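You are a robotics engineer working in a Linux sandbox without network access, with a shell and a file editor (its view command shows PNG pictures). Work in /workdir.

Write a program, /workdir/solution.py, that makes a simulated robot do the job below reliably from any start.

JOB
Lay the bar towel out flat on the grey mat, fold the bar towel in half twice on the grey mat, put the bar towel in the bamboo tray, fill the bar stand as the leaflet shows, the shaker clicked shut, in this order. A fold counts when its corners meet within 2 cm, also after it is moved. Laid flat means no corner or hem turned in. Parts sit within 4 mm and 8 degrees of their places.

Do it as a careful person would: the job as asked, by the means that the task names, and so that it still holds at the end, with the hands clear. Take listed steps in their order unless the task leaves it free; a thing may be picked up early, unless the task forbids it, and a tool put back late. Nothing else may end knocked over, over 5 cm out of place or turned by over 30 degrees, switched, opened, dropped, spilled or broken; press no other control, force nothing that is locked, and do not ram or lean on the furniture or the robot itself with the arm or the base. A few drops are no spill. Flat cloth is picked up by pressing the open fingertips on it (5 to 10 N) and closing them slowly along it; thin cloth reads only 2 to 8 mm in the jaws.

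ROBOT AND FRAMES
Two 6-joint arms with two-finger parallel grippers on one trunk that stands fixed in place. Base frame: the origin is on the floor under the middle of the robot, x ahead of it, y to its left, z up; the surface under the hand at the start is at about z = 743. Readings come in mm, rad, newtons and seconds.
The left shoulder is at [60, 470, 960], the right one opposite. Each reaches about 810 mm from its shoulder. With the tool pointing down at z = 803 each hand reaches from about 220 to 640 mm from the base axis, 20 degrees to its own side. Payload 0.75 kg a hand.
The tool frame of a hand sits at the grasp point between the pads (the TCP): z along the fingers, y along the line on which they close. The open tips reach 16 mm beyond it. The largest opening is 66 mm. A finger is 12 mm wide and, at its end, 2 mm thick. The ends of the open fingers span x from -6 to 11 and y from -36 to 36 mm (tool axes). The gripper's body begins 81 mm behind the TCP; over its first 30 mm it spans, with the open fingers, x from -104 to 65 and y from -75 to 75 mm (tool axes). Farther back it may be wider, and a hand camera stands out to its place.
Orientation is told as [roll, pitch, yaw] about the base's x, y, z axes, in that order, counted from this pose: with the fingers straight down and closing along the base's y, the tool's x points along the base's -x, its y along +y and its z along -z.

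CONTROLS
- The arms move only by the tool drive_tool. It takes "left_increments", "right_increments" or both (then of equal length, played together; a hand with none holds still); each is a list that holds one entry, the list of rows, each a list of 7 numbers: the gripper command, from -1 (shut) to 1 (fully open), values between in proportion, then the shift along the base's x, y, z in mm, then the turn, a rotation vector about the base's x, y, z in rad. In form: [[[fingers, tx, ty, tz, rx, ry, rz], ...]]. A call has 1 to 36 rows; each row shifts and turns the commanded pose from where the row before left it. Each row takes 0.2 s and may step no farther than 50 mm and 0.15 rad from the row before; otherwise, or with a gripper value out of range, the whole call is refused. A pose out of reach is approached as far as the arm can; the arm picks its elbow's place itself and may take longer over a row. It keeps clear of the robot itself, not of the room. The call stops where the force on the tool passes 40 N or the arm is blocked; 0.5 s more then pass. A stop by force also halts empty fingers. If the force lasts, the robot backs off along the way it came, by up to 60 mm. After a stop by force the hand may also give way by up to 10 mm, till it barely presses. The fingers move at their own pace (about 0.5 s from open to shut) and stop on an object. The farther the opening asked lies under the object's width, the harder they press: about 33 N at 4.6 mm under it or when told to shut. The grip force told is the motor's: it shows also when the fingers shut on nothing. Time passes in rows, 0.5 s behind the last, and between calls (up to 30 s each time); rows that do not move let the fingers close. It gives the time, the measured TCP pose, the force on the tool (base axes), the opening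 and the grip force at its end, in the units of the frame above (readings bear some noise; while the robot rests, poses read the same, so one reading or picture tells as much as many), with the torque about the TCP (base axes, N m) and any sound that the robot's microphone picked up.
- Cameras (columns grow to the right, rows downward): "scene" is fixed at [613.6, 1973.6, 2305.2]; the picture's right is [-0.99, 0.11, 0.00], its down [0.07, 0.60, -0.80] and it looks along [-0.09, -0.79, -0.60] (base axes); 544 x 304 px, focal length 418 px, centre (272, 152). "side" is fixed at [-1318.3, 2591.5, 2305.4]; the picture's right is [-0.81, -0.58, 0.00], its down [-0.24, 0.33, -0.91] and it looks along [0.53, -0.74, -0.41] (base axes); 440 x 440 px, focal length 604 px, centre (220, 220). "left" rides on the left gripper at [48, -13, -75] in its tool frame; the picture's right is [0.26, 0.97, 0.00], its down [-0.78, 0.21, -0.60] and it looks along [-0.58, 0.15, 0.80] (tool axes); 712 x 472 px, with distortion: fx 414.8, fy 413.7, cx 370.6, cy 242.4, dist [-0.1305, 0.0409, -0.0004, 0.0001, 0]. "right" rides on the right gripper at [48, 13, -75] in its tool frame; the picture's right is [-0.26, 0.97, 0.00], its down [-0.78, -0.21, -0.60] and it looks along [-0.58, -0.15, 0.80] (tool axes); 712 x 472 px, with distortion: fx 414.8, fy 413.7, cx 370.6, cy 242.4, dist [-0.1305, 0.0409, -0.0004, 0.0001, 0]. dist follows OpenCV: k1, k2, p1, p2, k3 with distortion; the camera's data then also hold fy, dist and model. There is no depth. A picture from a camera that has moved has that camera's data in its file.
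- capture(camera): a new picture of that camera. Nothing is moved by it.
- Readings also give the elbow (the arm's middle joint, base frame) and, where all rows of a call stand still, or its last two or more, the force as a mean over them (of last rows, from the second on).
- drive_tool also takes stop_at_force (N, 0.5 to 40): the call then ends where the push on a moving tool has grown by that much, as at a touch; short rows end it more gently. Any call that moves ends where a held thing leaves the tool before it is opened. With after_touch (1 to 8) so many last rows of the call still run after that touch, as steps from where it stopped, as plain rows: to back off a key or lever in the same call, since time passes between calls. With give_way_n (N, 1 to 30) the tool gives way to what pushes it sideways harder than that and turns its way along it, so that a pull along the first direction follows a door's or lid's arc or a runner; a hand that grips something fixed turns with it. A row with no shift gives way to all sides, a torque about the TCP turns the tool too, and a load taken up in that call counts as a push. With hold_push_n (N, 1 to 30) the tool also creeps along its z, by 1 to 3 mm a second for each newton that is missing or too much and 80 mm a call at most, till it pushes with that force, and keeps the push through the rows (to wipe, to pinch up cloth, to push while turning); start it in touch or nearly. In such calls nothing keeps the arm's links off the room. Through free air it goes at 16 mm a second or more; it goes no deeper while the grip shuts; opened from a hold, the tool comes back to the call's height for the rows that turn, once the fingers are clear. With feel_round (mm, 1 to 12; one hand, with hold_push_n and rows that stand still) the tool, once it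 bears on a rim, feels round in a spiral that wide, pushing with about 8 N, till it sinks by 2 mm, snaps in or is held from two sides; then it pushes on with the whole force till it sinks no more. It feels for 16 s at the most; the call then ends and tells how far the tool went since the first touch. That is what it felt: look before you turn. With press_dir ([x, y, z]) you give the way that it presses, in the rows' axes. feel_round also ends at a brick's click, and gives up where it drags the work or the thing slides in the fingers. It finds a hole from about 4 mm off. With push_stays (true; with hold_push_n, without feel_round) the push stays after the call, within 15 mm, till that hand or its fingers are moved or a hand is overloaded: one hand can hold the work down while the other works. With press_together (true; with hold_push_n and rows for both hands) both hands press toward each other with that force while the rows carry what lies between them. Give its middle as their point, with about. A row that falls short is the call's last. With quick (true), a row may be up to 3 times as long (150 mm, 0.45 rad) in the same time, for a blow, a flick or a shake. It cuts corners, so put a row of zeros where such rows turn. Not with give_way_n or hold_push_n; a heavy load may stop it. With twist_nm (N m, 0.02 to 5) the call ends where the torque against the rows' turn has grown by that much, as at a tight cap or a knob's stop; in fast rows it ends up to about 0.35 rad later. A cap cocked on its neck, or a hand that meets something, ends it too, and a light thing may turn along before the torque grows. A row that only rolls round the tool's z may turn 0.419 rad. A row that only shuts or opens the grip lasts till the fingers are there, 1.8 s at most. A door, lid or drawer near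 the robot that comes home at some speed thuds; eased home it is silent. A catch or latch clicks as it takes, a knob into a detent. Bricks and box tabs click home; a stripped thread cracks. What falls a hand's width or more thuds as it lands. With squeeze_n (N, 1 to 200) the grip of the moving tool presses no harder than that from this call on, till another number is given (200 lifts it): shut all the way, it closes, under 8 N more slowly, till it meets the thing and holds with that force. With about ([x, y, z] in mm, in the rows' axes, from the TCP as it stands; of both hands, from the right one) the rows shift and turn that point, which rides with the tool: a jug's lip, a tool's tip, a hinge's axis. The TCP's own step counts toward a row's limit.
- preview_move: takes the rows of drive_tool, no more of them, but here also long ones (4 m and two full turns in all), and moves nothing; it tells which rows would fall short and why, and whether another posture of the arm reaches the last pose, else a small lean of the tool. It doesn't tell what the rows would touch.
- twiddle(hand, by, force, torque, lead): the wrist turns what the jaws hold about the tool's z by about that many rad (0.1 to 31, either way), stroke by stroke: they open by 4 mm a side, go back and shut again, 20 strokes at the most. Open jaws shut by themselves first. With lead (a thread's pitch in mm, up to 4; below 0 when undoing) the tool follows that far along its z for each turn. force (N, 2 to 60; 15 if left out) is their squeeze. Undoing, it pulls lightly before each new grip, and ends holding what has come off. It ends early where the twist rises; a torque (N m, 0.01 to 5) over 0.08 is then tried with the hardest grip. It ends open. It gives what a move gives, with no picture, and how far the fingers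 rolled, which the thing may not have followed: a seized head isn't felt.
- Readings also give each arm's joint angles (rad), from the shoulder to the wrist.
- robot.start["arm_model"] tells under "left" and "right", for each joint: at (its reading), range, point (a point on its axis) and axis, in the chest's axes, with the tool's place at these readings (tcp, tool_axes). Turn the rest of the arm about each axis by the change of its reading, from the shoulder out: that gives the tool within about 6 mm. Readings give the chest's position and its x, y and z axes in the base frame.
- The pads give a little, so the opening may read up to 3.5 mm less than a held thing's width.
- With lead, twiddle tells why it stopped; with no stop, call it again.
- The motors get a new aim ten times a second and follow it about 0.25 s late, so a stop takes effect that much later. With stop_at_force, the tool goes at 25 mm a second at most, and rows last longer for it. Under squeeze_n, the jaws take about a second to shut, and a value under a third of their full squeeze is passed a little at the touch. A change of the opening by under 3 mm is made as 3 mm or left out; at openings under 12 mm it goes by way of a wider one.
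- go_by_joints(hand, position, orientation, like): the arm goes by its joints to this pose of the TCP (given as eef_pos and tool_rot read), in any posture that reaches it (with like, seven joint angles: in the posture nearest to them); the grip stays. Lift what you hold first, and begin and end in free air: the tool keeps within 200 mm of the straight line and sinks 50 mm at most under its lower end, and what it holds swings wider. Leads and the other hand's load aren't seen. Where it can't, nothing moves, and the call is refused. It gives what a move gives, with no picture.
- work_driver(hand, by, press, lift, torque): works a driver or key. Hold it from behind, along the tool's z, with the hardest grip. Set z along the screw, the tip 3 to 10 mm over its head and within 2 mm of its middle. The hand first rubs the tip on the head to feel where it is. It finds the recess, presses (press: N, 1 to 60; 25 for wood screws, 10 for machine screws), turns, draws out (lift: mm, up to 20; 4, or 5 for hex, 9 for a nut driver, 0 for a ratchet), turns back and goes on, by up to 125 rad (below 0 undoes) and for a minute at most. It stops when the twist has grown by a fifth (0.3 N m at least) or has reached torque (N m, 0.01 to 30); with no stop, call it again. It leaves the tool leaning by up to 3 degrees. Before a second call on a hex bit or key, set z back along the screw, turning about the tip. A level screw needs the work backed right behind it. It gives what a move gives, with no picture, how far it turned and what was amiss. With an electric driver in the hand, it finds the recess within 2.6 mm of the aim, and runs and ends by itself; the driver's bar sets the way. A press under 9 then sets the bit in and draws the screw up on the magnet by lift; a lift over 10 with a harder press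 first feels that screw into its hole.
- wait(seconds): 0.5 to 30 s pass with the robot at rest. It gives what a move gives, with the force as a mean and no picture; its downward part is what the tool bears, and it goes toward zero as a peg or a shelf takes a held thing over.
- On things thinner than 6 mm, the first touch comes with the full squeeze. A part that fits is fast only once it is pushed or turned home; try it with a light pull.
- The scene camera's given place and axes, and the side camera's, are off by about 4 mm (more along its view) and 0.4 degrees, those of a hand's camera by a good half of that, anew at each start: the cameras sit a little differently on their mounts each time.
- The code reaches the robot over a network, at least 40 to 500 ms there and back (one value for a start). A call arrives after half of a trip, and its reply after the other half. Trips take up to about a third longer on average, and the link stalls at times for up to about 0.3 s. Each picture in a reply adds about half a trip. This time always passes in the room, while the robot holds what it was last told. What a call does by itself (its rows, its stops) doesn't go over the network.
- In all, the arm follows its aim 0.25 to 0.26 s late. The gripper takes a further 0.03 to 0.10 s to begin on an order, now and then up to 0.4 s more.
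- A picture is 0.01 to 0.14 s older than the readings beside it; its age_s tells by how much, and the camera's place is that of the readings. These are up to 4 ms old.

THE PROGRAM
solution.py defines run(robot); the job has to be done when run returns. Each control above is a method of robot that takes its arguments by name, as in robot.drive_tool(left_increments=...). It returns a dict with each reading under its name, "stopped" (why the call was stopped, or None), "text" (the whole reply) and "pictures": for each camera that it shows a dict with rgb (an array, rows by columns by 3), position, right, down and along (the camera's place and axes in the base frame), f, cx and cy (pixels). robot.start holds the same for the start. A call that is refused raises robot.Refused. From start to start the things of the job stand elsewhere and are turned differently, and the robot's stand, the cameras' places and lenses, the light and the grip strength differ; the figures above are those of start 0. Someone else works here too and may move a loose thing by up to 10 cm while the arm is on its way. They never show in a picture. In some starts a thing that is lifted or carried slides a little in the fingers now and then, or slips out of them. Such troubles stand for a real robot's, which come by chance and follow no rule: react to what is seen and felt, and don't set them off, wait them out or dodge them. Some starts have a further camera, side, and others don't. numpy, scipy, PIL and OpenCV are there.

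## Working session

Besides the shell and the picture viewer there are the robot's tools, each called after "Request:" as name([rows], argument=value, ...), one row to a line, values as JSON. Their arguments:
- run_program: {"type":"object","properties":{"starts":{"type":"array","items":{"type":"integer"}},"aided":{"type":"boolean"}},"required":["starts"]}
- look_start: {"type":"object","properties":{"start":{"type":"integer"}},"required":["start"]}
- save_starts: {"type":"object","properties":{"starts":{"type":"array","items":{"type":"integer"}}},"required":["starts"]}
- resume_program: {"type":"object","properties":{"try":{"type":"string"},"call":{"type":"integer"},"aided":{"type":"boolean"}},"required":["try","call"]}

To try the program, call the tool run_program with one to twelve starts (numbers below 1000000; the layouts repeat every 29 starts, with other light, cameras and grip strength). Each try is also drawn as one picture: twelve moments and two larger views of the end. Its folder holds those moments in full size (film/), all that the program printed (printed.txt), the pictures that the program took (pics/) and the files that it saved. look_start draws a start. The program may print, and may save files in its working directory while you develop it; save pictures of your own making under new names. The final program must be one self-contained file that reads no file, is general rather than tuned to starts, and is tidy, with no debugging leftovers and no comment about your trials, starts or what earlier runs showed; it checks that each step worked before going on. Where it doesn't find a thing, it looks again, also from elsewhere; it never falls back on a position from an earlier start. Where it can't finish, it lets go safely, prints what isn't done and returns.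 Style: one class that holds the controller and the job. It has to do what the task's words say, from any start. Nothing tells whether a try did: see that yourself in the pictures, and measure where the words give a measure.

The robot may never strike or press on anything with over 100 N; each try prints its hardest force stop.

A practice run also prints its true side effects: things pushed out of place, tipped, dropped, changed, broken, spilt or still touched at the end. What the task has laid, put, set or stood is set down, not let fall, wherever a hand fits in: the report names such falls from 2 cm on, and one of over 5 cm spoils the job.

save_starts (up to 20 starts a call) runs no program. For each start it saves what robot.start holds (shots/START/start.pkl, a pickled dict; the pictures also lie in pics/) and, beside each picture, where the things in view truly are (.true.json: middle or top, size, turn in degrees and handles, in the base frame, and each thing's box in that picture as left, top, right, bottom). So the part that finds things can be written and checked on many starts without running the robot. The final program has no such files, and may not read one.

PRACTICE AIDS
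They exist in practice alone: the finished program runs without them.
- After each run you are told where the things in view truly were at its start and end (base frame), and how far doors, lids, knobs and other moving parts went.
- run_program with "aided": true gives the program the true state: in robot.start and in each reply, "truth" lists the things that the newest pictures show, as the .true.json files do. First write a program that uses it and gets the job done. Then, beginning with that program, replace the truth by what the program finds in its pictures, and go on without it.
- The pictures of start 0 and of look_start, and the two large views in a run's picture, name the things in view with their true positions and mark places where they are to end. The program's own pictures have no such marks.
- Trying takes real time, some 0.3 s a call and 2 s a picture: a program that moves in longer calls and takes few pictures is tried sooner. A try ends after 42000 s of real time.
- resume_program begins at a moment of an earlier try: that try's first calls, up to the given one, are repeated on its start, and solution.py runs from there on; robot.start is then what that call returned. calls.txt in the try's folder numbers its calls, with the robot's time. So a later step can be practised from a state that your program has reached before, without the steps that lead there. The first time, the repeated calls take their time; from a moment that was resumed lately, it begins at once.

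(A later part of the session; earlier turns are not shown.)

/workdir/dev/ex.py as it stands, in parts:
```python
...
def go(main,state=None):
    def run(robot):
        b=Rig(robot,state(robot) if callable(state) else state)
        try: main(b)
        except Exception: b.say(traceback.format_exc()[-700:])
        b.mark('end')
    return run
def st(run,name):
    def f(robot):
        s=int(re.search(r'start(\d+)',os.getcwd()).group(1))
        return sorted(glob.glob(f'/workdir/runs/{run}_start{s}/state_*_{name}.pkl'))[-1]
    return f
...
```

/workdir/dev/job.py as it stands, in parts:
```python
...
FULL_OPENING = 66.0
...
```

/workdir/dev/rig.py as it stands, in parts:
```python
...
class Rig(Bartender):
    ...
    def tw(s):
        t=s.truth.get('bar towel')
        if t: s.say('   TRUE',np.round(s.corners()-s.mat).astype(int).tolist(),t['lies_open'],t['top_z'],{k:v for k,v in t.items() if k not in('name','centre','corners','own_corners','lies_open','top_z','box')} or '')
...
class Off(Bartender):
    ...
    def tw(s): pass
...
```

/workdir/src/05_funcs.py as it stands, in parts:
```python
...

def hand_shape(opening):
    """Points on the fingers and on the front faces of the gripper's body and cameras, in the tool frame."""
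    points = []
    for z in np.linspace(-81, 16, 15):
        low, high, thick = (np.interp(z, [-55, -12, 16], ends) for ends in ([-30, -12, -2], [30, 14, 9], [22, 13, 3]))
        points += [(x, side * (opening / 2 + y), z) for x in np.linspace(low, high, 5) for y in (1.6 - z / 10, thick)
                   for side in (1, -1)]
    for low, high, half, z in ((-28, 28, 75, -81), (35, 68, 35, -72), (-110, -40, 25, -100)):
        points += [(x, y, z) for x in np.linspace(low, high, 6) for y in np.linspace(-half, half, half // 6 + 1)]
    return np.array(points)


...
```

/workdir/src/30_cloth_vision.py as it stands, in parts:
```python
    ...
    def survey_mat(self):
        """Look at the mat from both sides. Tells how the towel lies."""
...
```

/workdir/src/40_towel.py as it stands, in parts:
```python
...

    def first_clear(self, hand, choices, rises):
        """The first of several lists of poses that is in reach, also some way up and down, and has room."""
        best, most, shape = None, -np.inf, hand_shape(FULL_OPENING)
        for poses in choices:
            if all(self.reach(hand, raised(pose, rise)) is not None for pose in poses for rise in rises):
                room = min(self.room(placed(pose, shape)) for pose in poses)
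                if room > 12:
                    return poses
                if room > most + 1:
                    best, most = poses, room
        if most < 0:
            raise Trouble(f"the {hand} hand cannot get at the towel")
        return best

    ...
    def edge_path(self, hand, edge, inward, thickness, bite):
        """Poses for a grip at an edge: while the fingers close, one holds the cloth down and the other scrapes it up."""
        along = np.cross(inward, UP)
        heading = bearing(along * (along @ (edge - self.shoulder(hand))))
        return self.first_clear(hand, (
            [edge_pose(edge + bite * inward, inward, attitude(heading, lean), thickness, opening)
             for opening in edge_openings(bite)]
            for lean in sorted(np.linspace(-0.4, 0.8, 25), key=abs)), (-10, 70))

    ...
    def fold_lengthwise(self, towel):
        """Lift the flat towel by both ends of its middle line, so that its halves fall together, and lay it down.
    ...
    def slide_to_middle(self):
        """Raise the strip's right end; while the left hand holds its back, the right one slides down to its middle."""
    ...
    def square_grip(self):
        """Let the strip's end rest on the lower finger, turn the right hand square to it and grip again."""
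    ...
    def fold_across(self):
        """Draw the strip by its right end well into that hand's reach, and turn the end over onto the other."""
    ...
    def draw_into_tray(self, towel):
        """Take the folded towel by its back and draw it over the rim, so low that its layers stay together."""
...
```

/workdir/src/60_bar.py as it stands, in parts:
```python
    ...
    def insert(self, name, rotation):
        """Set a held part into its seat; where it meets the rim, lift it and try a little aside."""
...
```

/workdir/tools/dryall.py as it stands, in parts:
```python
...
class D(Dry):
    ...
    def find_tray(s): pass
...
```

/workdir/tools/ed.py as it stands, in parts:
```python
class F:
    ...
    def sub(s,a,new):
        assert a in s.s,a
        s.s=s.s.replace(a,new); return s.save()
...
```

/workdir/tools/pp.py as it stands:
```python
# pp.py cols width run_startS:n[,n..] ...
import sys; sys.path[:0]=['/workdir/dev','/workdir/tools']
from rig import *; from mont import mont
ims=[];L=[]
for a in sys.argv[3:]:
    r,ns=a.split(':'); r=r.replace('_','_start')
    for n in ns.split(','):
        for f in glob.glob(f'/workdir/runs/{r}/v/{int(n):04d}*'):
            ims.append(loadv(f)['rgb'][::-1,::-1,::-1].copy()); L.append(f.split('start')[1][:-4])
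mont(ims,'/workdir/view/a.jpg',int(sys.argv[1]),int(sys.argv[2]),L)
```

```bash
cd /workdir && cat dev/rig.py dev/bench.py dev/dry.py tools/dryall.py tools/build.py tools/show.sh solution.py; sed -n 1,60p dev/ex.py
```

```text
import os
os.environ['OMP_NUM_THREADS']='1'; os.environ['OPENBLAS_NUM_THREADS']='1'
import sys,pickle,time,traceback,re,glob
from job import *
cv2.setNumThreads(1)
np.set_printoptions(precision=1,suppress=True,linewidth=220)
def mine(b,p): return (np.array(p,float)-b.truth['grey mat']['top'])@turn(-b.mat_yaw*UP)+b.mat
class Tap:
    def __init__(s,robot,rig): s._r=robot; s._g=rig; s.start=robot.start; s.Refused=robot.Refused
    def __getattr__(s,n):
        def f(**k):
            t=time.time(); o=getattr(s._r,n)(**k); g=s._g; g.n+=1
            if n!='capture': pickle.dump((g.n,n,k,{a:b for a,b in o.items() if a not in('truth','pictures','text')}),open('calls.pkl','ab'))
            if o.get('truth'): g.truth.update({x['name']:x for x in o['truth']})
            if n!='capture' and 'time' in o:
                hs=[h for h in HANDS if h+'_increments' in k]
                snd=[l for l in o['text'].split('\n') if re.search('sound|heard|click|thud|short|felt|feel',l)]
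                print(g.n,n,{a:b for a,b in k.items() if 'incr' not in a},'t',o['time'],'real',round(time.time()-t),*[(h[0],len(k[h+'_increments'][0]),o[h+'_eef_pos'],o[h+'_contact_force'],o[h+'_finger_gap']) for h in hs],o['stopped'] or '',snd or '',file=g.calls,flush=True)
            return o
        return f
class Rig(Bartender):
    def __init__(s,robot,state=None):
        s.n=0; s.truth={x['name']:x for x in robot.start.get('truth',[])}
        s.out=open('out.txt','w'); s.calls=open('moves.txt','w'); os.makedirs('v',exist_ok=True)
        s.start_no=int(re.search(r'start(\d+)',os.getcwd()).group(1))
        if state:
            s.__dict__.update(pickle.load(open(state,'rb'))); s.robot=Tap(robot,s); s.now=robot.start if 'left_eef_pos' in robot.start else s.now
        else: super().__init__(Tap(robot,s))
        pickle.dump((s.n,'start',{},{a:b for a,b in s.now.items() if a not in('truth','pictures','text')}),open('calls.pkl','wb'))
    def say(s,*a): print(f'[{s.n}]',*[np.round(x,2) if isinstance(x,float) else x for x in a],file=s.out,flush=True)
    def state(s): return {k:v for k,v in s.__dict__.items() if k not in('robot','out','calls')}
    def mark(s,name):
        pickle.dump(s.state(),open(f'state_{s.n}_{name}.pkl','wb')); s.say('MARK',name,'t',s.now.get('time'))
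    def look(s,hand):
        v=super().look(hand); w={k:x for k,x in v.items() if k!='rgb'}; w['png']=cv2.imencode('.jpg',v['rgb'][...,::-1],[1,97,cv2.IMWRITE_JPEG_SAMPLING_FACTOR,cv2.IMWRITE_JPEG_SAMPLING_FACTOR_444])[1]; w['truth']=dict(s.truth)
        pickle.dump(w,open(f'v/{s.n:04d}_{hand}.pkl','wb')); v['n']=s.n; return v
    def corners(s): return mine(s,s.truth['bar towel']['own_corners'])
    def tw(s):
        t=s.truth.get('bar towel')
        if t: s.say('   TRUE',np.round(s.corners()-s.mat).astype(int).tolist(),t['lies_open'],t['top_z'],{k:v for k,v in t.items() if k not in('name','centre','corners','own_corners','lies_open','top_z','box')} or '')
def loadv(f):
    v=pickle.load(open(f,'rb')); v['rgb']=cv2.imdecode(v['png'],1)[...,::-1].copy(); v['file']=f; v['n']=int(os.path.basename(f)[:4]); return v
class Off(Bartender):
    def __init__(s,f):
        if os.path.isdir(f): f=sorted(glob.glob(f+'/state_*.pkl'),key=os.path.getmtime)[-1]
        s.__dict__.update(pickle.load(open(f,'rb')))
    def say(s,*a): print(*a)
    def tw(s): pass
    def mark(s,n): pass
def _tr(s,name): return [t for n,t in s.truth.items() if n.endswith(name)][0]
def _foot(s,name):
    t=_tr(s,name); return mine(s,t['centre'])-PROFILES[name][-1,0]/2*UP
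def _off(s,name,foot):
    try: return foot-_foot(s,name)
    except Exception: return ''
for c in (Rig,Off): c.tr=_tr; c.foot=_foot; c.off=_off
def calls(d):
    f=open(d+'/calls.pkl','rb'); o=[]
    while True:
        try: o.append(pickle.load(f))
        except EOFError: return o
import sys; sys.path.insert(0,'/workdir/dev')
from ex import *
def main(b):
    b.calibrate(); b.say(b.survey_bar()); b.mark('cal')
    for cycle in range(2):
        b.put_towel_away(); b.say('DONE'); b.leave_towel()
run=go(main)
from rig import *
class Dry(Off):
    def __init__(s,f='/workdir/runs/018_start0',mat=None):
        super().__init__(f); s.inset={}; s.stand=None; s.parts={}; s.now=dict(s.now,stopped=None); s.dice=np.random.default_rng(0)
        if mat: s.mat=at_height(mat,743)
        s.q={h:s.reach(h,s.resting_pose(h)) for h in HANDS}; s.rows=0
    def joints(s,h): return s.q[h]
    def gap(s,h): return max(3,s.opening[h])
    def force(s,h): return np.zeros(3)
    def say(s,*a): pass
    def follow(s,tracks,**o):
        for h,t in tracks.items():
            d=np.abs(np.diff(np.r_[[s.q[h]],t],axis=0)).max()
            if d>0.45: print('jump',h,round(d,2),s.pose(h)[0])
            s.q[h]=t[-1]
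        s.rows+=len(t)
    def drive(s,steps,openings=None,**o):
        for h,t in steps.items():
            p,R=s.pose(h); q=s.reach(h,(p+t[:,:3].sum(0),R),s.q[h])
            if q is None: print('edge',h,p+t[:,:3].sum(0))
            else: s.q[h]=q
            if openings and h in openings: s.opening[h]=np.broadcast_to(openings[h],len(t))[-1]
MATS=([456,-30],[456,20],[406,-80],[406,20])
import sys; sys.path.insert(0,'/workdir/dev')
from dry import *
class D(Dry):
    def look(s,h): return {}
    def see_towel(s,v): return {'towel':np.zeros(CHART_SIZE)}
    def mark(s,n): pass
    def find_edge(s,hand,corner,along,inward,inset):
        s.look_at(hand,corner+inset/2*along,-SIDE[hand]*1.25,280); return corner+inset*along
    def measure_towel(s,v): pass
    def survey_strip(s,begin,length):
        s.S=dict(middle=begin+[0,length/2,0],axes=np.eye(3),size=np.array([135,length])); r=super().survey_strip(begin,length); s.S={}; return r
    def check_fold(s,t,size,w=0): return {'points':s.tray[0][None]}|getattr(s,'S',{})
    def find_tray(s): pass
for m in MATS:
  for tr in ([-47,-380,0.1],[-82,-431,-0.1]):
    b=D(mat=m); b.tray=(at_height(b.mat[:2]+tr[:2],TRAY_Z),turn(tr[2]*UP)); P=b.towel_place()
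    T=lambda mid,size: dict(middle=at_height(mid,CLOTH_Z),axes=np.eye(3),size=np.array(size,float))
    steps=[]
    for way in (1,-1):
      for ins in (16,):
        def f(way=way,ins=ins):
            b.survey_mat()
            for h in HANDS: b.inset[h]=ins; b.take_side(h,T(P,[274,374]),(way,SIDE[h]),1,ins,2.,26)
            b.lay_out()
        steps.append(f)
    steps+=[b.survey_mat,lambda:b.fold_lengthwise(T(P,[274,374])),b.slide_to_middle,b.square_grip,b.fold_across,lambda:b.draw_into_tray(T([P[0]-55,b.mat[1]-110],[135,184]))]
    for i,f in enumerate(steps):
        try: f()
        except Trouble as e: print(m,i,e,[(x.name,x.lineno) for x in traceback.extract_tb(e.__traceback__)][2:])
print('ok')
import glob,sys,re
s=''.join(open(f).read() for f in sorted(glob.glob('/workdir/src/*.py')))
s=s.replace('        #INIT\n','')
open('/workdir/dev/job.py','w').write(s)
if len(sys.argv)>1:
    s=re.sub(r'(?m)^.*#DBG\n','',s)
    open(sys.argv[1],'w').write(s)
#!/bin/bash
# show.sh cols width half : last run's out + crops of the pictures logged by rp
d=$(ls -d /workdir/runs/* | tail -1); cat $d/out.txt | grep -v -e RECT -e MARK
ns=$(grep -v -e RECT -e TRUE $d/out.txt | grep '\]\]' | sed 's/^\[\([0-9]*\)\].*/\1/' | paste -sd,)
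python3 /workdir/tools/cp.py $1 $2 $3 $(basename $d | sed 's/start//'):$ns
import sys; sys.path.insert(0,'/workdir/dev')
from ex import *
def A(b):
    fold1k(b,b.survey_mat()); watch(b,'left',b.tip('right')+[50,30,40],-0.55,0.5,280)
    handover(b)
run=go(A,st('049','flat'))
from rig import *
def go(main,state=None):
    def run(robot):
        b=Rig(robot,state(robot) if callable(state) else state)
        try: main(b)
        except Exception: b.say(traceback.format_exc()[-700:])
        b.mark('end')
    return run
def st(run,name):
    def f(robot):
        s=int(re.search(r'start(\d+)',os.getcwd()).group(1))
        return sorted(glob.glob(f'/workdir/runs/{run}_start{s}/state_*_{name}.pkl'))[-1]
    return f
def overview(b,hands=HANDS):
    g={}
    for h in hands:
        R=attitude(-SIDE[h]*1.57,0.0)
        p=b.mat+[-70,SIDE[h]*310,340]
        while b.reach(h,(p,R)) is None: p=p+[0,SIDE[h]*8,-3]
        g[h]=(p,R)
    b.opening={h:66 for h in HANDS}
    b.swing(g)
    vs=[b.see_towel(b.look(h)) for h in hands]; b.tw(); return vs
def tc(b): return b.corners()
def down(b,h,p,heading=None):
    heading=b.outward(h,p) if heading is None else heading
    q,R=b.touch_pose(h,at_height(p,744),heading)
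    b.swing({h:(q+60*UP,R)}); b.glide({h:[(q+4*UP,R)]},25)
def hold(b,h,p,n=14):
    b.opening[h]=40; down(b,h,p); b.drive({h:np.zeros((4,6))},hold_push_n=n,press_dir=[0,0,-1],push_stays=True)
def wipe(b,h,p,q,n=2,w=0):
    b.opening[h]=w; down(b,h,p); b.drive({h:np.zeros((3,6))},hold_push_n=n,press_dir=[0,0,-1])
    e,R=b.touch_pose(h,at_height(q,b.tip(h)[2]),b.outward(h,q))
    b.glide({h:[(e,R)]},15,hold_push_n=n,press_dir=[0,0,-1]); b.say('wiped',b.tip(h)-q,b.force(h)); b.shift([h],50*UP)
def spread(b,hands,w,n=4):
    ramp=np.r_[[0]*4,np.arange(8,w,8),w,w]
    b.drive({h:np.zeros((len(ramp),6)) for h in hands},{h:ramp for h in hands},hold_push_n=n,press_dir=[0,0,-1])
def closeups(b,idx):
    cs=tc(b)
    for h,i in idx: b.look_at(h,cs[i],b.outward(h,cs[i]),200)
def runno(): return int(re.search(r'runs/(\d+)',os.getcwd()).group(1))
def sv(b,n):
    views,pts=b.survey_mat(); m,a,s=rectangle(pts); b.say('RECT',n,m-b.mat,bearing(a[:,0]),s,len(pts)); b.mark(n); return views,m,a,s
def peek(b,h,target,heading,d=300):
    v=b.look_at(h,target,heading,d); b.tw(); return v
def edge_pinch(b,h,edge,inward,bite=36,w=50,roll=0.05,push=8,layers=2):
    side=np.sign(inward[1]); heading=bearing(inward)-side*np.pi/2
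    point=at_height(edge+(bite-w/2)*inward,744.5)
    p,R=b.touch_pose(h,point,heading); T=turn(roll*np.cross(inward,UP))
    b.come_down({h:(point+T@(p-point),T@R)},w)
    ramp=np.r_[[w]*4,np.arange(w-8,2,-8),0,0]
    rows=np.outer(-np.diff(ramp,prepend=w)/2,np.r_[inward,0,0,0])
    if b.drive({h:rows},{h:ramp},hold_push_n=push,press_dir=[0,0,-1]): b.say('resend'); b.set_fingers([h],0,3)
    b.say('edge',b.gap(h),b.tip(h)-edge)
def tipped(b,h,tip,rot):
    axis=np.cross(compass(b.outward(h,tip)),UP)*[1,0.0,1]
    for t in np.arange(0,1.2,0.04):
        R=turn(t*unit(axis))@rot; p=tip-R@TIP
        if b.reach(h,(p+10*UP,R)) is not None and b.reach(h,(p,R)) is not None: return p,R
def flip(b,m,a,end=148):
```

```bash
cd /workdir && cat src/60_bar.py; grep -n "def room" -A22 src/50_bar_vision.py; grep -n "def watch\|def rp\|def rq" -A8 dev/ex.py; python3 tools/build.py; python3 tools/dryall.py
```

```text
    # ------------------------------------------------------------------ filling the stand

    def room(self, points, skip=()):
        """How far points stay from the robot's beam, the tray's rim and the bar things, also while they rise."""
        gaps = [np.maximum(points[:, 0] - BEAM_X, points[:, 2] - BEAM_Z).min()]
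        if self.tray is not None:
            beside = np.abs((np.abs((points - self.tray[0]) @ self.tray[1])[:, :2] - TRAY_HALF - 3).max(1)) - 3
            gaps.append(np.maximum(beside, points[:, 2] - TRAY_RIM_Z).min())
        if self.stand is not None:
            local = (points - self.stand[:3]) @ turn(self.stand[3] * UP)
            gaps.append(np.c_[np.abs(local[:, :2]) - STAND_HALF, local[:, 2]].max(1).min())
        for name, foot in self.parts.items():
            if name not in skip:
                local = points - foot
                gaps.append((np.c_[local[:, 2], norm(local[:, :2])][:, None] - PROFILES[name]).max(2).min())
        return min(gaps)

    def seat(self, name):
        """Where a part's foot belongs."""
        if name in SITS_ON:
            top = self.parts[SITS_ON[name]] + PROFILES[SITS_ON[name]][-1, 0] * UP
        else:
            top = self.stand[:3] + HOLES[name][0] * compass(self.stand[3])
        return top - GRIPS[name][1] * UP

    def route(self, name, lean, first, last):
        """Poses that carry a part, clear of the others, from over its place to over its seat."""
        foot, seat = self.parts[name], self.seat(name)
        asides = wrap(last - self.outward("left", seat)), wrap(first - self.outward("left", foot))
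        position, rotation = grip_pose(name, 0, 0, lean)
        shape = np.r_[hand_shape(grip_width(name)), (ring(-10, PROFILES[name][:, 1].max())[0] - position) @ rotation]
        level, stations = seat[2] + GRIPS[name][1] + 25, []
        for place, aside in zip(np.linspace(seat, foot, 20), np.linspace(*asides, 20)):
            stations.append([place, self.outward("left", place) + aside])
            while self.room(placed(self.aloft("left", *grip_pose(name, at_height(place, level), stations[-1][1], lean)),
                                   shape), [name]) < 14:
                level += 10
            for station in stations[-2:]:
                station[0] = at_height(station[0], level)
        return [self.aloft("left", *grip_pose(name, place, heading, lean)) for place, heading in stations[::-1]]

    def plan_move(self, name, twist=None):
        """The lean and the two headings of a grip that best clears the other parts; it may have to turn the part."""
        hand = hand_shape(min(grip_width(name) + 16, FULL_OPENING))
        shaker = ["tin", "dome", "cap"] if name in SITS_ON else [name]

        def merit(place, heading, lean, skip):
            pose = grip_pose(name, place, heading, lean)
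            postures = [self.reach("left", raised(pose, rise)) for rise in (-10, 30, 70)]
            if any(joints is None or abs(joints[5]) > 2.8 for joints in postures) or np.ptp(postures, axis=0).max() > 1:
                return -np.inf
            room, stretch = self.room(placed(pose, hand), skip), norm(placed(pose, -200 * UP) - self.shoulder("left"))
            return (min(room, 14) + min(room, 30) / 8 - max(stretch - 560, 0) / 10
                    - wrap(heading - self.outward("left", place)) ** 2 / 2)

        plans = []
        headings = np.radians(np.arange(0, 360, 10))
        for lean in np.arange(0.0, 0.75, 0.1):
            taking = np.array([merit(self.parts[name], heading - (twist or 0), lean, [name]) for heading in headings])
            for i, heading in enumerate(headings):
                first = taking.argmax() if twist is None else i
                total = taking[first] + merit(self.seat(name), heading, lean, shaker) - 8 * lean
                plans.append((total, lean, headings[first] - (twist or 0), heading))
        total, *plan = max(plans)
        self.say('plan', name, total, np.degrees(plan))  #DBG
        if total == -np.inf:
            raise Trouble(f"the {name} cannot be brought to its place")
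        return plan

    def look_over(self, place, heading, lean):
        """A picture from the empty left hand, over a place and higher than all the parts."""
        self.opening["left"] = FULL_OPENING
        self.swing({"left": self.aloft("left", at_height(place, OVER_BAR_Z), attitude(heading, lean))})
        return self.look("left")

    def look_down_at(self, target, heading, lean):
        return self.look_over(target - (30 + (OVER_BAR_Z - target[2]) * np.tan(lean)) * compass(heading), heading, lean)

    def check_part(self, name, view):
        foot, quality = self.fit_part([view], name, self.parts[name])
        self.say('check', name, foot - self.parts[name], quality, self.off(name, foot), self.tr(name).get('tilt'))  #DBG
        if quality < GOOD_FIT:
            raise Trouble(f"the {name} is not where it should be")
        self.parts[name] = foot

    def check_stand(self, name, heading, lean):
        """Find the stand's exact place, with the hand held as it will work at a part's seat. Tells the view."""
        for aside, lean in ((0, lean), (1.2, 0.1), (-1.2, 0.1)):
            view = self.look_down_at(at_height(self.seat(name), STAND_Z), heading + aside, lean)
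            stand, quality = self.fit_stand([view], self.stand)
            self.say('stand', (stand - self.stand) * [1, 1, 1, 100], stand[2], quality)  #DBG
            if quality > GOOD_FIT:
                break
        else:
            raise Trouble("the stand is not where it was")
        for seated in self.seated:
            self.parts[seated] = self.parts[seated] + (stand - self.stand)[:3]
        self.stand = stand
        return view

    def label_turn(self):
        """Look at the bottle from all round. Tells how far to turn it for its label to face the stand's front."""
        headings = self.outward("left", self.parts["bottle"]) + np.array([-2.3, -0.9, 0.9, 2.3])
        views = [self.look_over(self.parts["bottle"] - 150 * compass(heading), heading, 0.25) for heading in headings]
        self.say('label', np.degrees(wrap(self.see_label(views) - self.mat_yaw - np.radians(self.tr('bottle')['yaw'] - 90))))  #DBG
        return wrap(self.stand[3] - np.pi / 2 - self.see_label(views))

    def levers(self, point):
        """How a point of the left tool moves with each joint."""
        position, rotation, points, axes = self.chain("left", self.joints("left"))
        return np.cross(axes, position + rotation @ point - points)

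    def lower(self, point, target, gate, least):
        """Lower a point of the left tool toward a target till something bears it, or it is at the least height.

        Waist and wrist, which have little play, keep it over the target, with most care at the height of the gate.
        Tells the height that is left.
        """
        for _ in range(40):
            miss = target - placed(self.pose("left"), point)
            self.say('   lower', -miss, 0, self.force('left'))  #DBG
            if self.force("left")[2] > TOUCH_FORCE or -miss[2] < least + 1:
                break
            drop = np.clip((-miss[2] - gate) / 3, 3.5, 10)
            if 0 < -miss[2] - gate < 7 and norm(miss[:2]) > 0.9:
                drop = 1.5
            joints = self.reach("left", raised(self.pose("left"), -drop), self.joints("left"))
            if joints is None:
                raise Trouble("the left hand is at the end of its reach")
            joints += np.linalg.pinv(self.levers(point)[:, :2].T * [1, 0, 0, 0, 1, 0]) @ (0.7 * miss[:2])
            if self.follow({"left": [joints]}):
                raise Trouble("the left hand was stopped on its way down")
        return -miss[2]

    def holds_part(self):
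        return self.gap("left") > self.opening["left"] + 2

    def take_part(self, name, heading, lean):
        """Grip a part after a last look at it, and note its pose in the tool frame."""
        self.check_part(name, self.look_down_at(self.parts[name] + GRIPS[name][0] / 2 * UP, heading, lean))
        foot, height = self.parts[name], GRIPS[name][0]
        position, rotation = grip_pose(name, foot, heading, lean)
        self.opening["left"] = grip_width(name) + 16
        self.glide({"left": [self.aloft("left", at_height(position, OVER_BAR_Z), rotation), (position + 35 * UP, rotation)]}, 20)
        if self.lower(PAD, foot + height * UP, 0, 0) > 6:
            raise Trouble(f"the fingers did not get down to the {name}")
        self.set_fingers(["left"], grip_width(name) - 10, 5)
        self.say('grip', self.gap('left'), grip_width(name))  #DBG
        if abs(self.gap("left") - grip_width(name)) > 5:
            raise Trouble(f"the fingers missed the {name}")
        position, rotation = self.pose("left")
        foot = (foot - position) @ rotation
        self.held = foot - [0, (foot + height * rotation[2])[1], 0], rotation.T

    def carry_part(self, name, poses):
        """Lift a part gently, and lead it through poses."""
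        for path, step in ((poses[:1], 10), (poses[1:], 25)):
            if self.glide({"left": path}, step) or not self.holds_part():
                raise Trouble(f"the {name} slipped or was stopped on its way")

    def press(self, point, force):
        """Press straight down with a point of the left tool, and let up again."""
        joints, bend = self.joints("left"), -force * self.levers(point)[:, 2] / 1000 * JOINT_GIVE
        slack = np.clip(self.slack["left"] + bend / JOINT_PLAY, -1, 1) - self.slack["left"]
        self.drive({"left": increments([self.aim_of("left", joints + part * bend, self.slack["left"] + part * slack)
                                        for part in (0, 0.25, 0.5, 0.75, 1, 1, 1, 1, 0.5, 0)])})
        self.say('press', force, placed(self.pose('left'), point) - placed(self.true_pose('left', joints), point), self.now['left_contact_force'], self.clicks, self.now['stopped'])  #DBG

    def click_home(self, point):
        """Press ever harder with a point of the left tool till a click is heard. Tells whether it was."""
        for force in (10, 17, 23, 28, 33):
            if not self.clicks:
                self.press(point, force)
        return self.clicks > 0

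    def close_cap(self, heading, lean):
        """Press the cap home with the shut fingertips, as it would slide in a grip."""
        top, rotation, tip = self.parts["cap"] + PROFILES["cap"][-1, 0] * UP, attitude(heading, lean), lowest_tip(lean)
        self.set_fingers(["left"], 0, 3)
        self.glide({"left": [(top + 20 * UP - rotation @ tip, rotation)]}, 10)
        done = abs(self.lower(tip, top, 0, -10)) < 7 and self.click_home(tip)
        self.clear_hand()
        if not done:
            raise Trouble("the cap does not click shut")

    def set_down(self, name, place, depth, rotation):
        """Lower a held part, upright, to a place at some depth under a rim. Tells the height that is left."""
        self.glide({"left": [(place + (depth + 32) * UP - rotation @ self.held[0], rotation)]}, 15)
        self.fit_held(name, place)
        if name != "cap":
            rotation = turn(np.cross(rotation @ self.held[1][:, 2], UP)) @ rotation
        self.glide({"left": [(place + (depth + 20) * UP - rotation @ self.held[0], rotation)]}, 15)
        return self.lower(self.held[0], place, depth, -12)

    def insert(self, name, rotation):
        """Set a held part into its seat; where it meets the rim, lift it and try a little aside."""
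        depth, self.clicks = GRIPS[name][1], 0
        for n, aside in enumerate(((0, 0), (0, 0), (-2, 0), (2, 0), (0, 2), (0, -2))):
            place = self.seat(name) + at_height(rotation[:, :2] @ aside, 0)
            height = self.set_down(name, place, depth, rotation)
            self.say('height', n, height, self.clicks)  #DBG
            if not self.holds_part():
                break
            if height < 6 and (name != "dome" or self.click_home(self.held[0])):
                return
        raise Trouble(f"the {name} did not go into its place")

    def put_back(self, name, route):
        nearest = np.argmin([norm((pose[0] - self.pose("left")[0])[:2]) for pose in route])
        if nearest:
            self.carry_part(name, route[nearest::-1])
        self.set_down(name, self.parts[name], 0, route[0][1])

    def move_part(self, name):
        """Bring a part to its seat, and see that it is there. If it does not go in, it is put back."""
        lean, first, last = self.plan_move(name, self.label_turn() if name == "bottle" else None)
        view = self.check_stand(name, last, lean)
        if name in SITS_ON:
            self.check_part(SITS_ON[name], view)
        self.take_part(name, first, lean)
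        self.mark('held' + name)  #DBG
        route = self.route(name, lean, first, last)
        try:
            self.carry_part(name, route)
            self.insert(name, attitude(last, lean))
        except Trouble:
            if self.holds_part():
                self.put_back(name, route)
            raise
        self.release_part()
        self.parts[name] = self.seat(name)
        if name in HOLES:
            self.check_part(name, self.check_stand(name, last, lean))
            if norm((self.parts[name] - self.seat(name))[:2]) > 10:
                raise Trouble(f"the {name} does not sit in its hole")
        elif not self.clicks:
            self.close_cap(last, lean)
        self.seated.append(name)

    def clear_hand(self):
        """Raise the left hand over all the parts."""
        position, rotation = self.pose("left")
        if position[2] < OVER_BAR_Z - 10:
            self.glide({"left": [self.aloft("left", at_height(position, OVER_BAR_Z), rotation)]}, 15)

    def release_part(self):
        self.set_fingers(["left"], min(self.gap("left") + 16 + 10 * (not self.holds_part()), FULL_OPENING), 4)
        self.clear_hand()
        self.swing({"right": self.resting_pose("right")})

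    def fill_stand(self):
        for _ in range(8):
            missing = self.survey_bar()
            try:
                for name in list(GRIPS)[len(self.seated):]:
                    if name in missing or "stand" in missing:
                        raise Trouble(f"the {' and the '.join(missing)} cannot be found")
                    self.move_part(name)
                return
            except Trouble as trouble:
                self.say('Trouble:', trouble, self.now['stopped'], self.pose('left')[0])  #DBG
                reason = trouble
                self.release_part()
        raise reason
151:def watch(b,h,target,heading,lean,d):
152-    for l in np.arange(lean,-0.5,-0.1):
153-        p=b.viewing_pose(h,target,attitude(heading,l),d)
154-        if b.reach(h,p) is not None: break
155-    b.swing({h:p}); b.look(h)
156-def step(b,h,shift,opening,n=2,spin=(0,0,0)):
157-    b.drive({h:np.tile(np.r_[shift,spin]/n,(n,1))},{h:opening}); b.look(h); b.look(OTHER[h]); b.say('step',shift,opening,b.tip(h)-b.mat,np.round(b.corners()-b.mat).astype(int).tolist())
158-def rep(b,*a):
159-    b.look('left'); b.say(*a,b.tip('right')-b.mat,np.round(b.corners()-b.mat).astype(int).tolist(),b.truth['bar towel']['top_z'])
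--
179:def rp(b,*a):
180-    b.look('left'); b.say(*a,ltip(b)-b.mat,b.gap('right'),np.round(b.corners()-b.mat).astype(int).tolist(),b.truth['bar towel']['top_z'])
181-def rend(b):
182-    b.look_at('right',b.towel_place()+[-30,-170,0],1.3,280)
183-    C=b.corners(); I=np.argsort(C[:,1])[:2]
184-    return b.find_edge('right',at_height(C[I].mean(0)-[135,0,0],CLOTH_Z),compass(0.),compass(np.pi/2),68)
185-def sp(tip,roll,w,spin=0.0):
186-    R=turn([roll,0,0])@attitude(-spin)
187-    return np.array(tip,float)-R@(TIP-[0,w/2,0]),R
--
220:def rq(b,*a):
221-    b.look('right'); b.say(*a,b.tip('right')-b.mat,b.tip('left')-b.mat,b.gap('right'),b.gap('left'),np.round(b.corners()-b.mat).astype(int).tolist(),b.truth['bar towel']['top_z'])
222-def handover(b,yaw=0.3,up=(75,18,88),down=44):
223-    h='right'; t0=b.tip(h); u=compass(yaw+np.pi/2); t=at_height(t0,MAT_Z)+up
224-    b.glide({h:[ypose(h,t0+[15,3,40],0.65,0.1),ypose(h,t,0.65,yaw)]},15); t=b.tip(h); rp(b,'lifted')
225-    l=t+27*u+2*UP; b.opening['left']=44
226-    b.swing({'left':ypose('left',l+50*u+50*UP,1.0,yaw)}); b.glide({'left':[ypose('left',l,1.0,yaw)]},12); b.settle({'left':ypose('left',l,1.0,yaw)},2.5,1)
227-    b.set_fingers(['left'],0,4); rq(b,'taken')
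228-    b.set_fingers([h],34,2); rq(b,'open')
[456, -30] 7 the right hand cannot get at the towel [('draw_into_tray', 1312), ('take_side', 1103), ('edge_path', 1029), ('first_clear', 971)]
[456, 20] 7 the right hand cannot get at the towel [('draw_into_tray', 1312), ('take_side', 1103), ('edge_path', 1029), ('first_clear', 971)]
[406, -80] 7 the right hand cannot get at the towel [('draw_into_tray', 1312), ('take_side', 1103), ('edge_path', 1029), ('first_clear', 971)]
[406, 20] 7 the right hand cannot get at the towel [('draw_into_tray', 1312), ('take_side', 1103), ('edge_path', 1029), ('first_clear', 971)]
ok
```

```bash
cd /workdir && cat tools/ed.py && python3 - <<'E'
import sys; sys.path.insert(0,'tools')
from ed import F
f=F('40_towel.py')
f.sub('''    def first_clear(self, hand, choices, rises):''','''    def first_clear(self, hand, choices, rises, opening=FULL_OPENING):''')
f.sub('''hand_shape(FULL_OPENING)
        for poses in choices''','''hand_shape(opening)
        for poses in choices''')
f.sub('''for lean in sorted(np.linspace(-0.4, 0.8, 25), key=abs)), (-10, 70))''','''for lean in sorted(np.linspace(-0.4, 0.8, 25), key=abs)), (-10, 70), bite)''')
E
python3 tools/build.py; python3 tools/dryall.py
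cat > solution.py <<'E'
import sys; sys.path.insert(0,'/workdir/dev')
from ex import *
def A(b):
    b.tray=None; b.find_tray()
    b.fold_lengthwise(b.survey_mat()); b.slide_to_middle(); b.square_grip()
    b.draw_into_tray(b.fold_across()); b.tw()
run=go(A,st('049','flat'))
E
```

```text
class F:
    def __init__(s,p): s.p='/workdir/src/'+p; s.s=open(s.p).read()
    def rep(s,a,b,new):
        i=s.s.index(a); j=s.s.index(b,i+1) if b else len(s.s); s.s=s.s[:i]+new+s.s[j:]; return s.save()
    def sub(s,a,new):
        assert a in s.s,a
        s.s=s.s.replace(a,new); return s.save()
    def save(s): open(s.p,'w').write(s.s); return s
ok
```

Request:
resume_program(try="049_start1", call=119, aided=true)

```text
start 1: the program ran to its end; ended at 346 s after 58 calls; force stops 0; side effects: none; picture: runs/066_start1/film.png
truly, at the start (base frame, mm): bar towel middle [650.0, -393.0, 761.0], its own corners [[687.0, -448.0, 741.0], [747.0, -376.0, 745.0], [728.0, -349.0, 749.0], [567.0, -476.0, 741.0]], 19% lying open; grey mat top [456.0, -30.0, 743.0], turned -90.0 degrees; towel tray top [389.0, -443.0, 746.0], turned -94.0 degrees; bamboo bar stand middle [540.0, 317.0, 755.0], turned -4.0 degrees; gold shaker tin middle [551.0, 453.0, 790.0], turned -63.0 degrees; gold jigger middle [271.0, 284.0, 777.0], turned -27.0 degrees; small bitters bottle middle [371.0, 284.0, 785.0], turned 106.0 degrees; wooden muddler middle [351.0, 413.0, 802.0], turned -104.0 degrees; gold strainer dome middle [380.0, 490.0, 764.0], turned -163.0 degrees; gold shaker cap middle [298.0, 353.0, 751.0], turned 153.0 degrees; bamboo tray middle [389.0, -443.0, 751.0], turned -94.0 degrees
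truly, at the end (base frame, mm): bar towel middle [388.0, -470.0, 750.0], its own corners [[457.0, -386.0, 749.0], [458.0, -384.0, 747.0], [455.0, -382.0, 752.0], [456.0, -381.0, 750.0]], 26% lying open; grey mat top [456.0, -30.0, 743.0], turned -90.0 degrees; towel tray top [389.0, -444.0, 746.0], turned -93.0 degrees; bamboo bar stand middle [540.0, 317.0, 755.0], turned -4.0 degrees; gold shaker tin middle [551.0, 453.0, 790.0], turned -63.0 degrees; gold jigger middle [271.0, 284.0, 777.0], turned -27.0 degrees; small bitters bottle middle [371.0, 284.0, 785.0], turned 106.0 degrees; wooden muddler middle [351.0, 413.0, 802.0], turned -104.0 degrees; gold strainer dome middle [380.0, 490.0, 764.0], turned -163.0 degrees; gold shaker cap middle [298.0, 353.0, 751.0], turned 153.0 degrees; bamboo tray middle [389.0, -444.0, 751.0], turned -93.0 degrees
```

```bash
cd /workdir && cat runs/066_start1/out.txt
```

```text
[121] tray 0.7071831 [ 390.3 -441.1  746. ] -0.05
[124] RECT [275. 372.] 8.0
[124]    TRUE [[119, 186, 1], [-155, 191, 1], [-160, -180, 6], [115, -189, 1]] 0.98 751.0 
[129] pinch {'left': 2.3, 'right': 2.0}
[132] MARK f1 t 248.2
[146] RECT [139. 283.] 7.0
[146]    TRUE [[-19, 181, 3], [-19, 184, 1], [-14, -192, 2], [-16, -192, 4]] 0.5 774.0 
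[146] held 79.41 32.1 2.0
[147]    TRUE [[-19, 181, 3], [-19, 184, 1], [-14, -192, 2], [-16, -192, 4]] 0.5 774.0 
[151] RECT [138. 144.] 6.0
[151]    TRUE [[-32, -28, 3], [-31, -24, 1], [-18, -398, 28], [-20, -400, 31]] 0.5 808.0 
[151] left end [-107.3  -59.     1. ] 0.05
[151]    TRUE [[-32, -28, 3], [-31, -24, 1], [-18, -398, 28], [-20, -400, 31]] 0.5 808.0 
[152] flipped [ 2.4  3.  21.2] 2.0
[153]    TRUE [[-32, -28, 3], [-31, -24, 1], [-41, -16, 17], [-40, -13, 15]] 0.25 792.0 
[155] MARK f2 t 297.3
[158] RECT [133. 183.] 6.0
[158]    TRUE [[-32, -28, 3], [-31, -24, 1], [-37, -14, 4], [-37, -11, 2]] 0.26 764.0 
[161] tray 0.7072911 [ 388.2 -443.   746. ] -0.05
[168] pinch {'right': 3.6}
[168]    TRUE [[-32, -28, 3], [-31, -24, 1], [-35, -23, 5], [-35, -19, 3]] 0.24 777.0 
[171] MARK tray t 333.0
[173] tray 0.71018845 [ 390.1 -443.1  746. ] -0.05
[177] RECT [136. 192.] 11.0
[177]    TRUE [[2, -356, 6], [3, -354, 4], [0, -352, 9], [1, -351, 7]] 0.26 770.0 
[177] Traceback (most recent call last):
  File "/workdir/dev/ex.py", line 5, in run
    try: main(b)
         ~~~~^^^
  File "solution.py", line 6, in A
    b.draw_into_tray(b.fold_across()); b.tw()
    ~~~~~~~~~~~~~~~~^^^^^^^^^^^^^^^^^
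  File "/workdir/dev/job.py", line 1321, in draw_into_tray
    towel = self.check_fold(self.survey_tray(), TOWEL_HALF - [2, 3])
  File "/workdir/dev/job.py", line 862, in check_fold
    raise Trouble("the corners of the folded towel do not meet")
job.Trouble: the corners of the folded towel do not meet

[177] MARK end t 345.9
```

View /workdir/runs/066_start1/film.png

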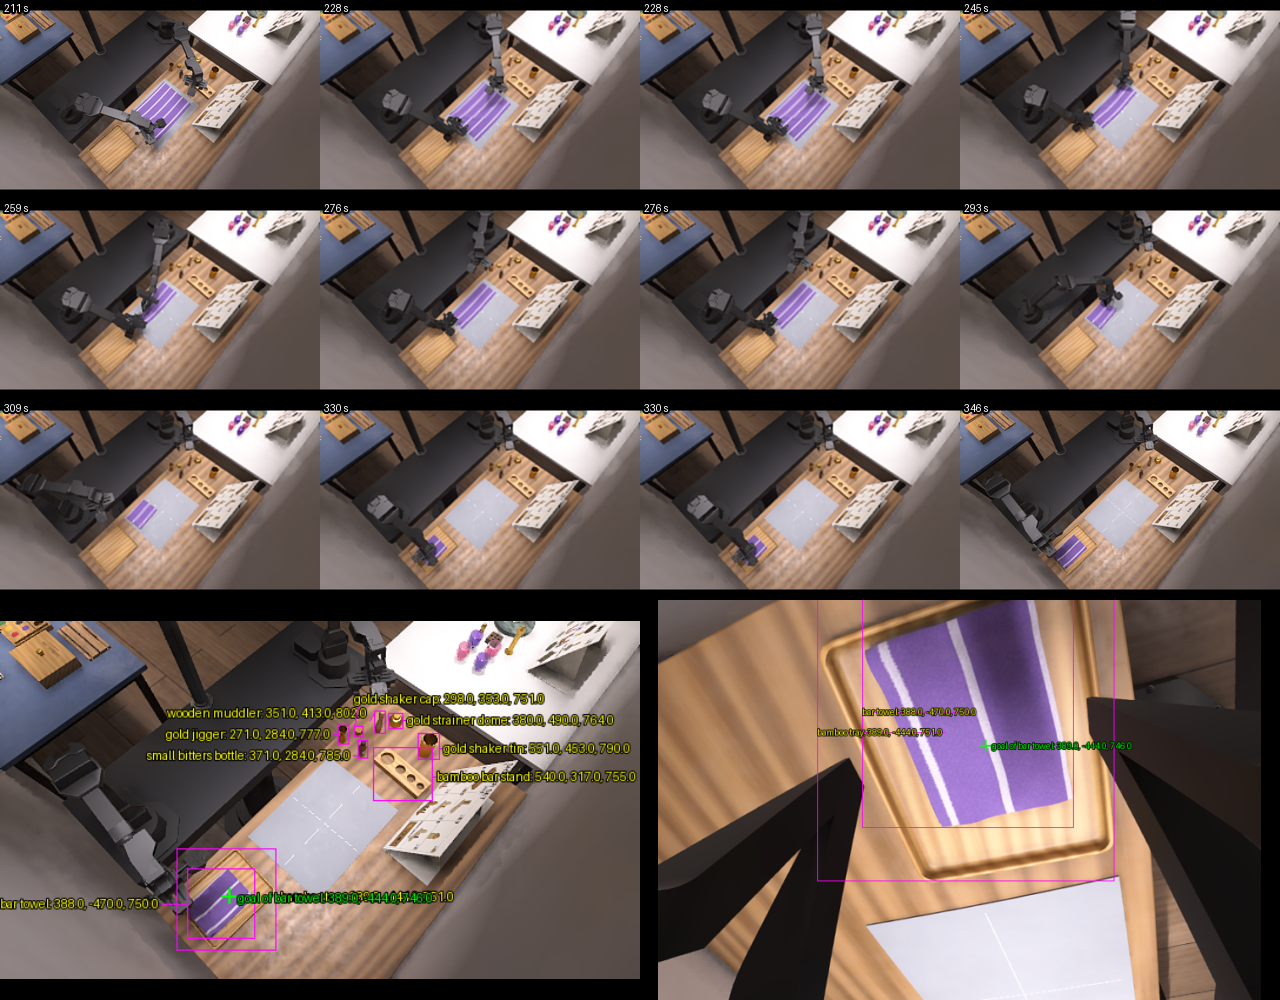

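```bash
cd /workdir && ls runs/066_start1/v; python3 tools/pp.py 3 520 066_1:147,153,157,158,175,177
```

```text
0121_right.pkl
0123_left.pkl
0124_right.pkl
0145_left.pkl
0147_right.pkl
0150_left.pkl
0153_right.pkl
0157_left.pkl
0158_right.pkl
0161_right.pkl
0163_right.pkl
0173_right.pkl
0175_right.pkl
0177_right.pkl
```

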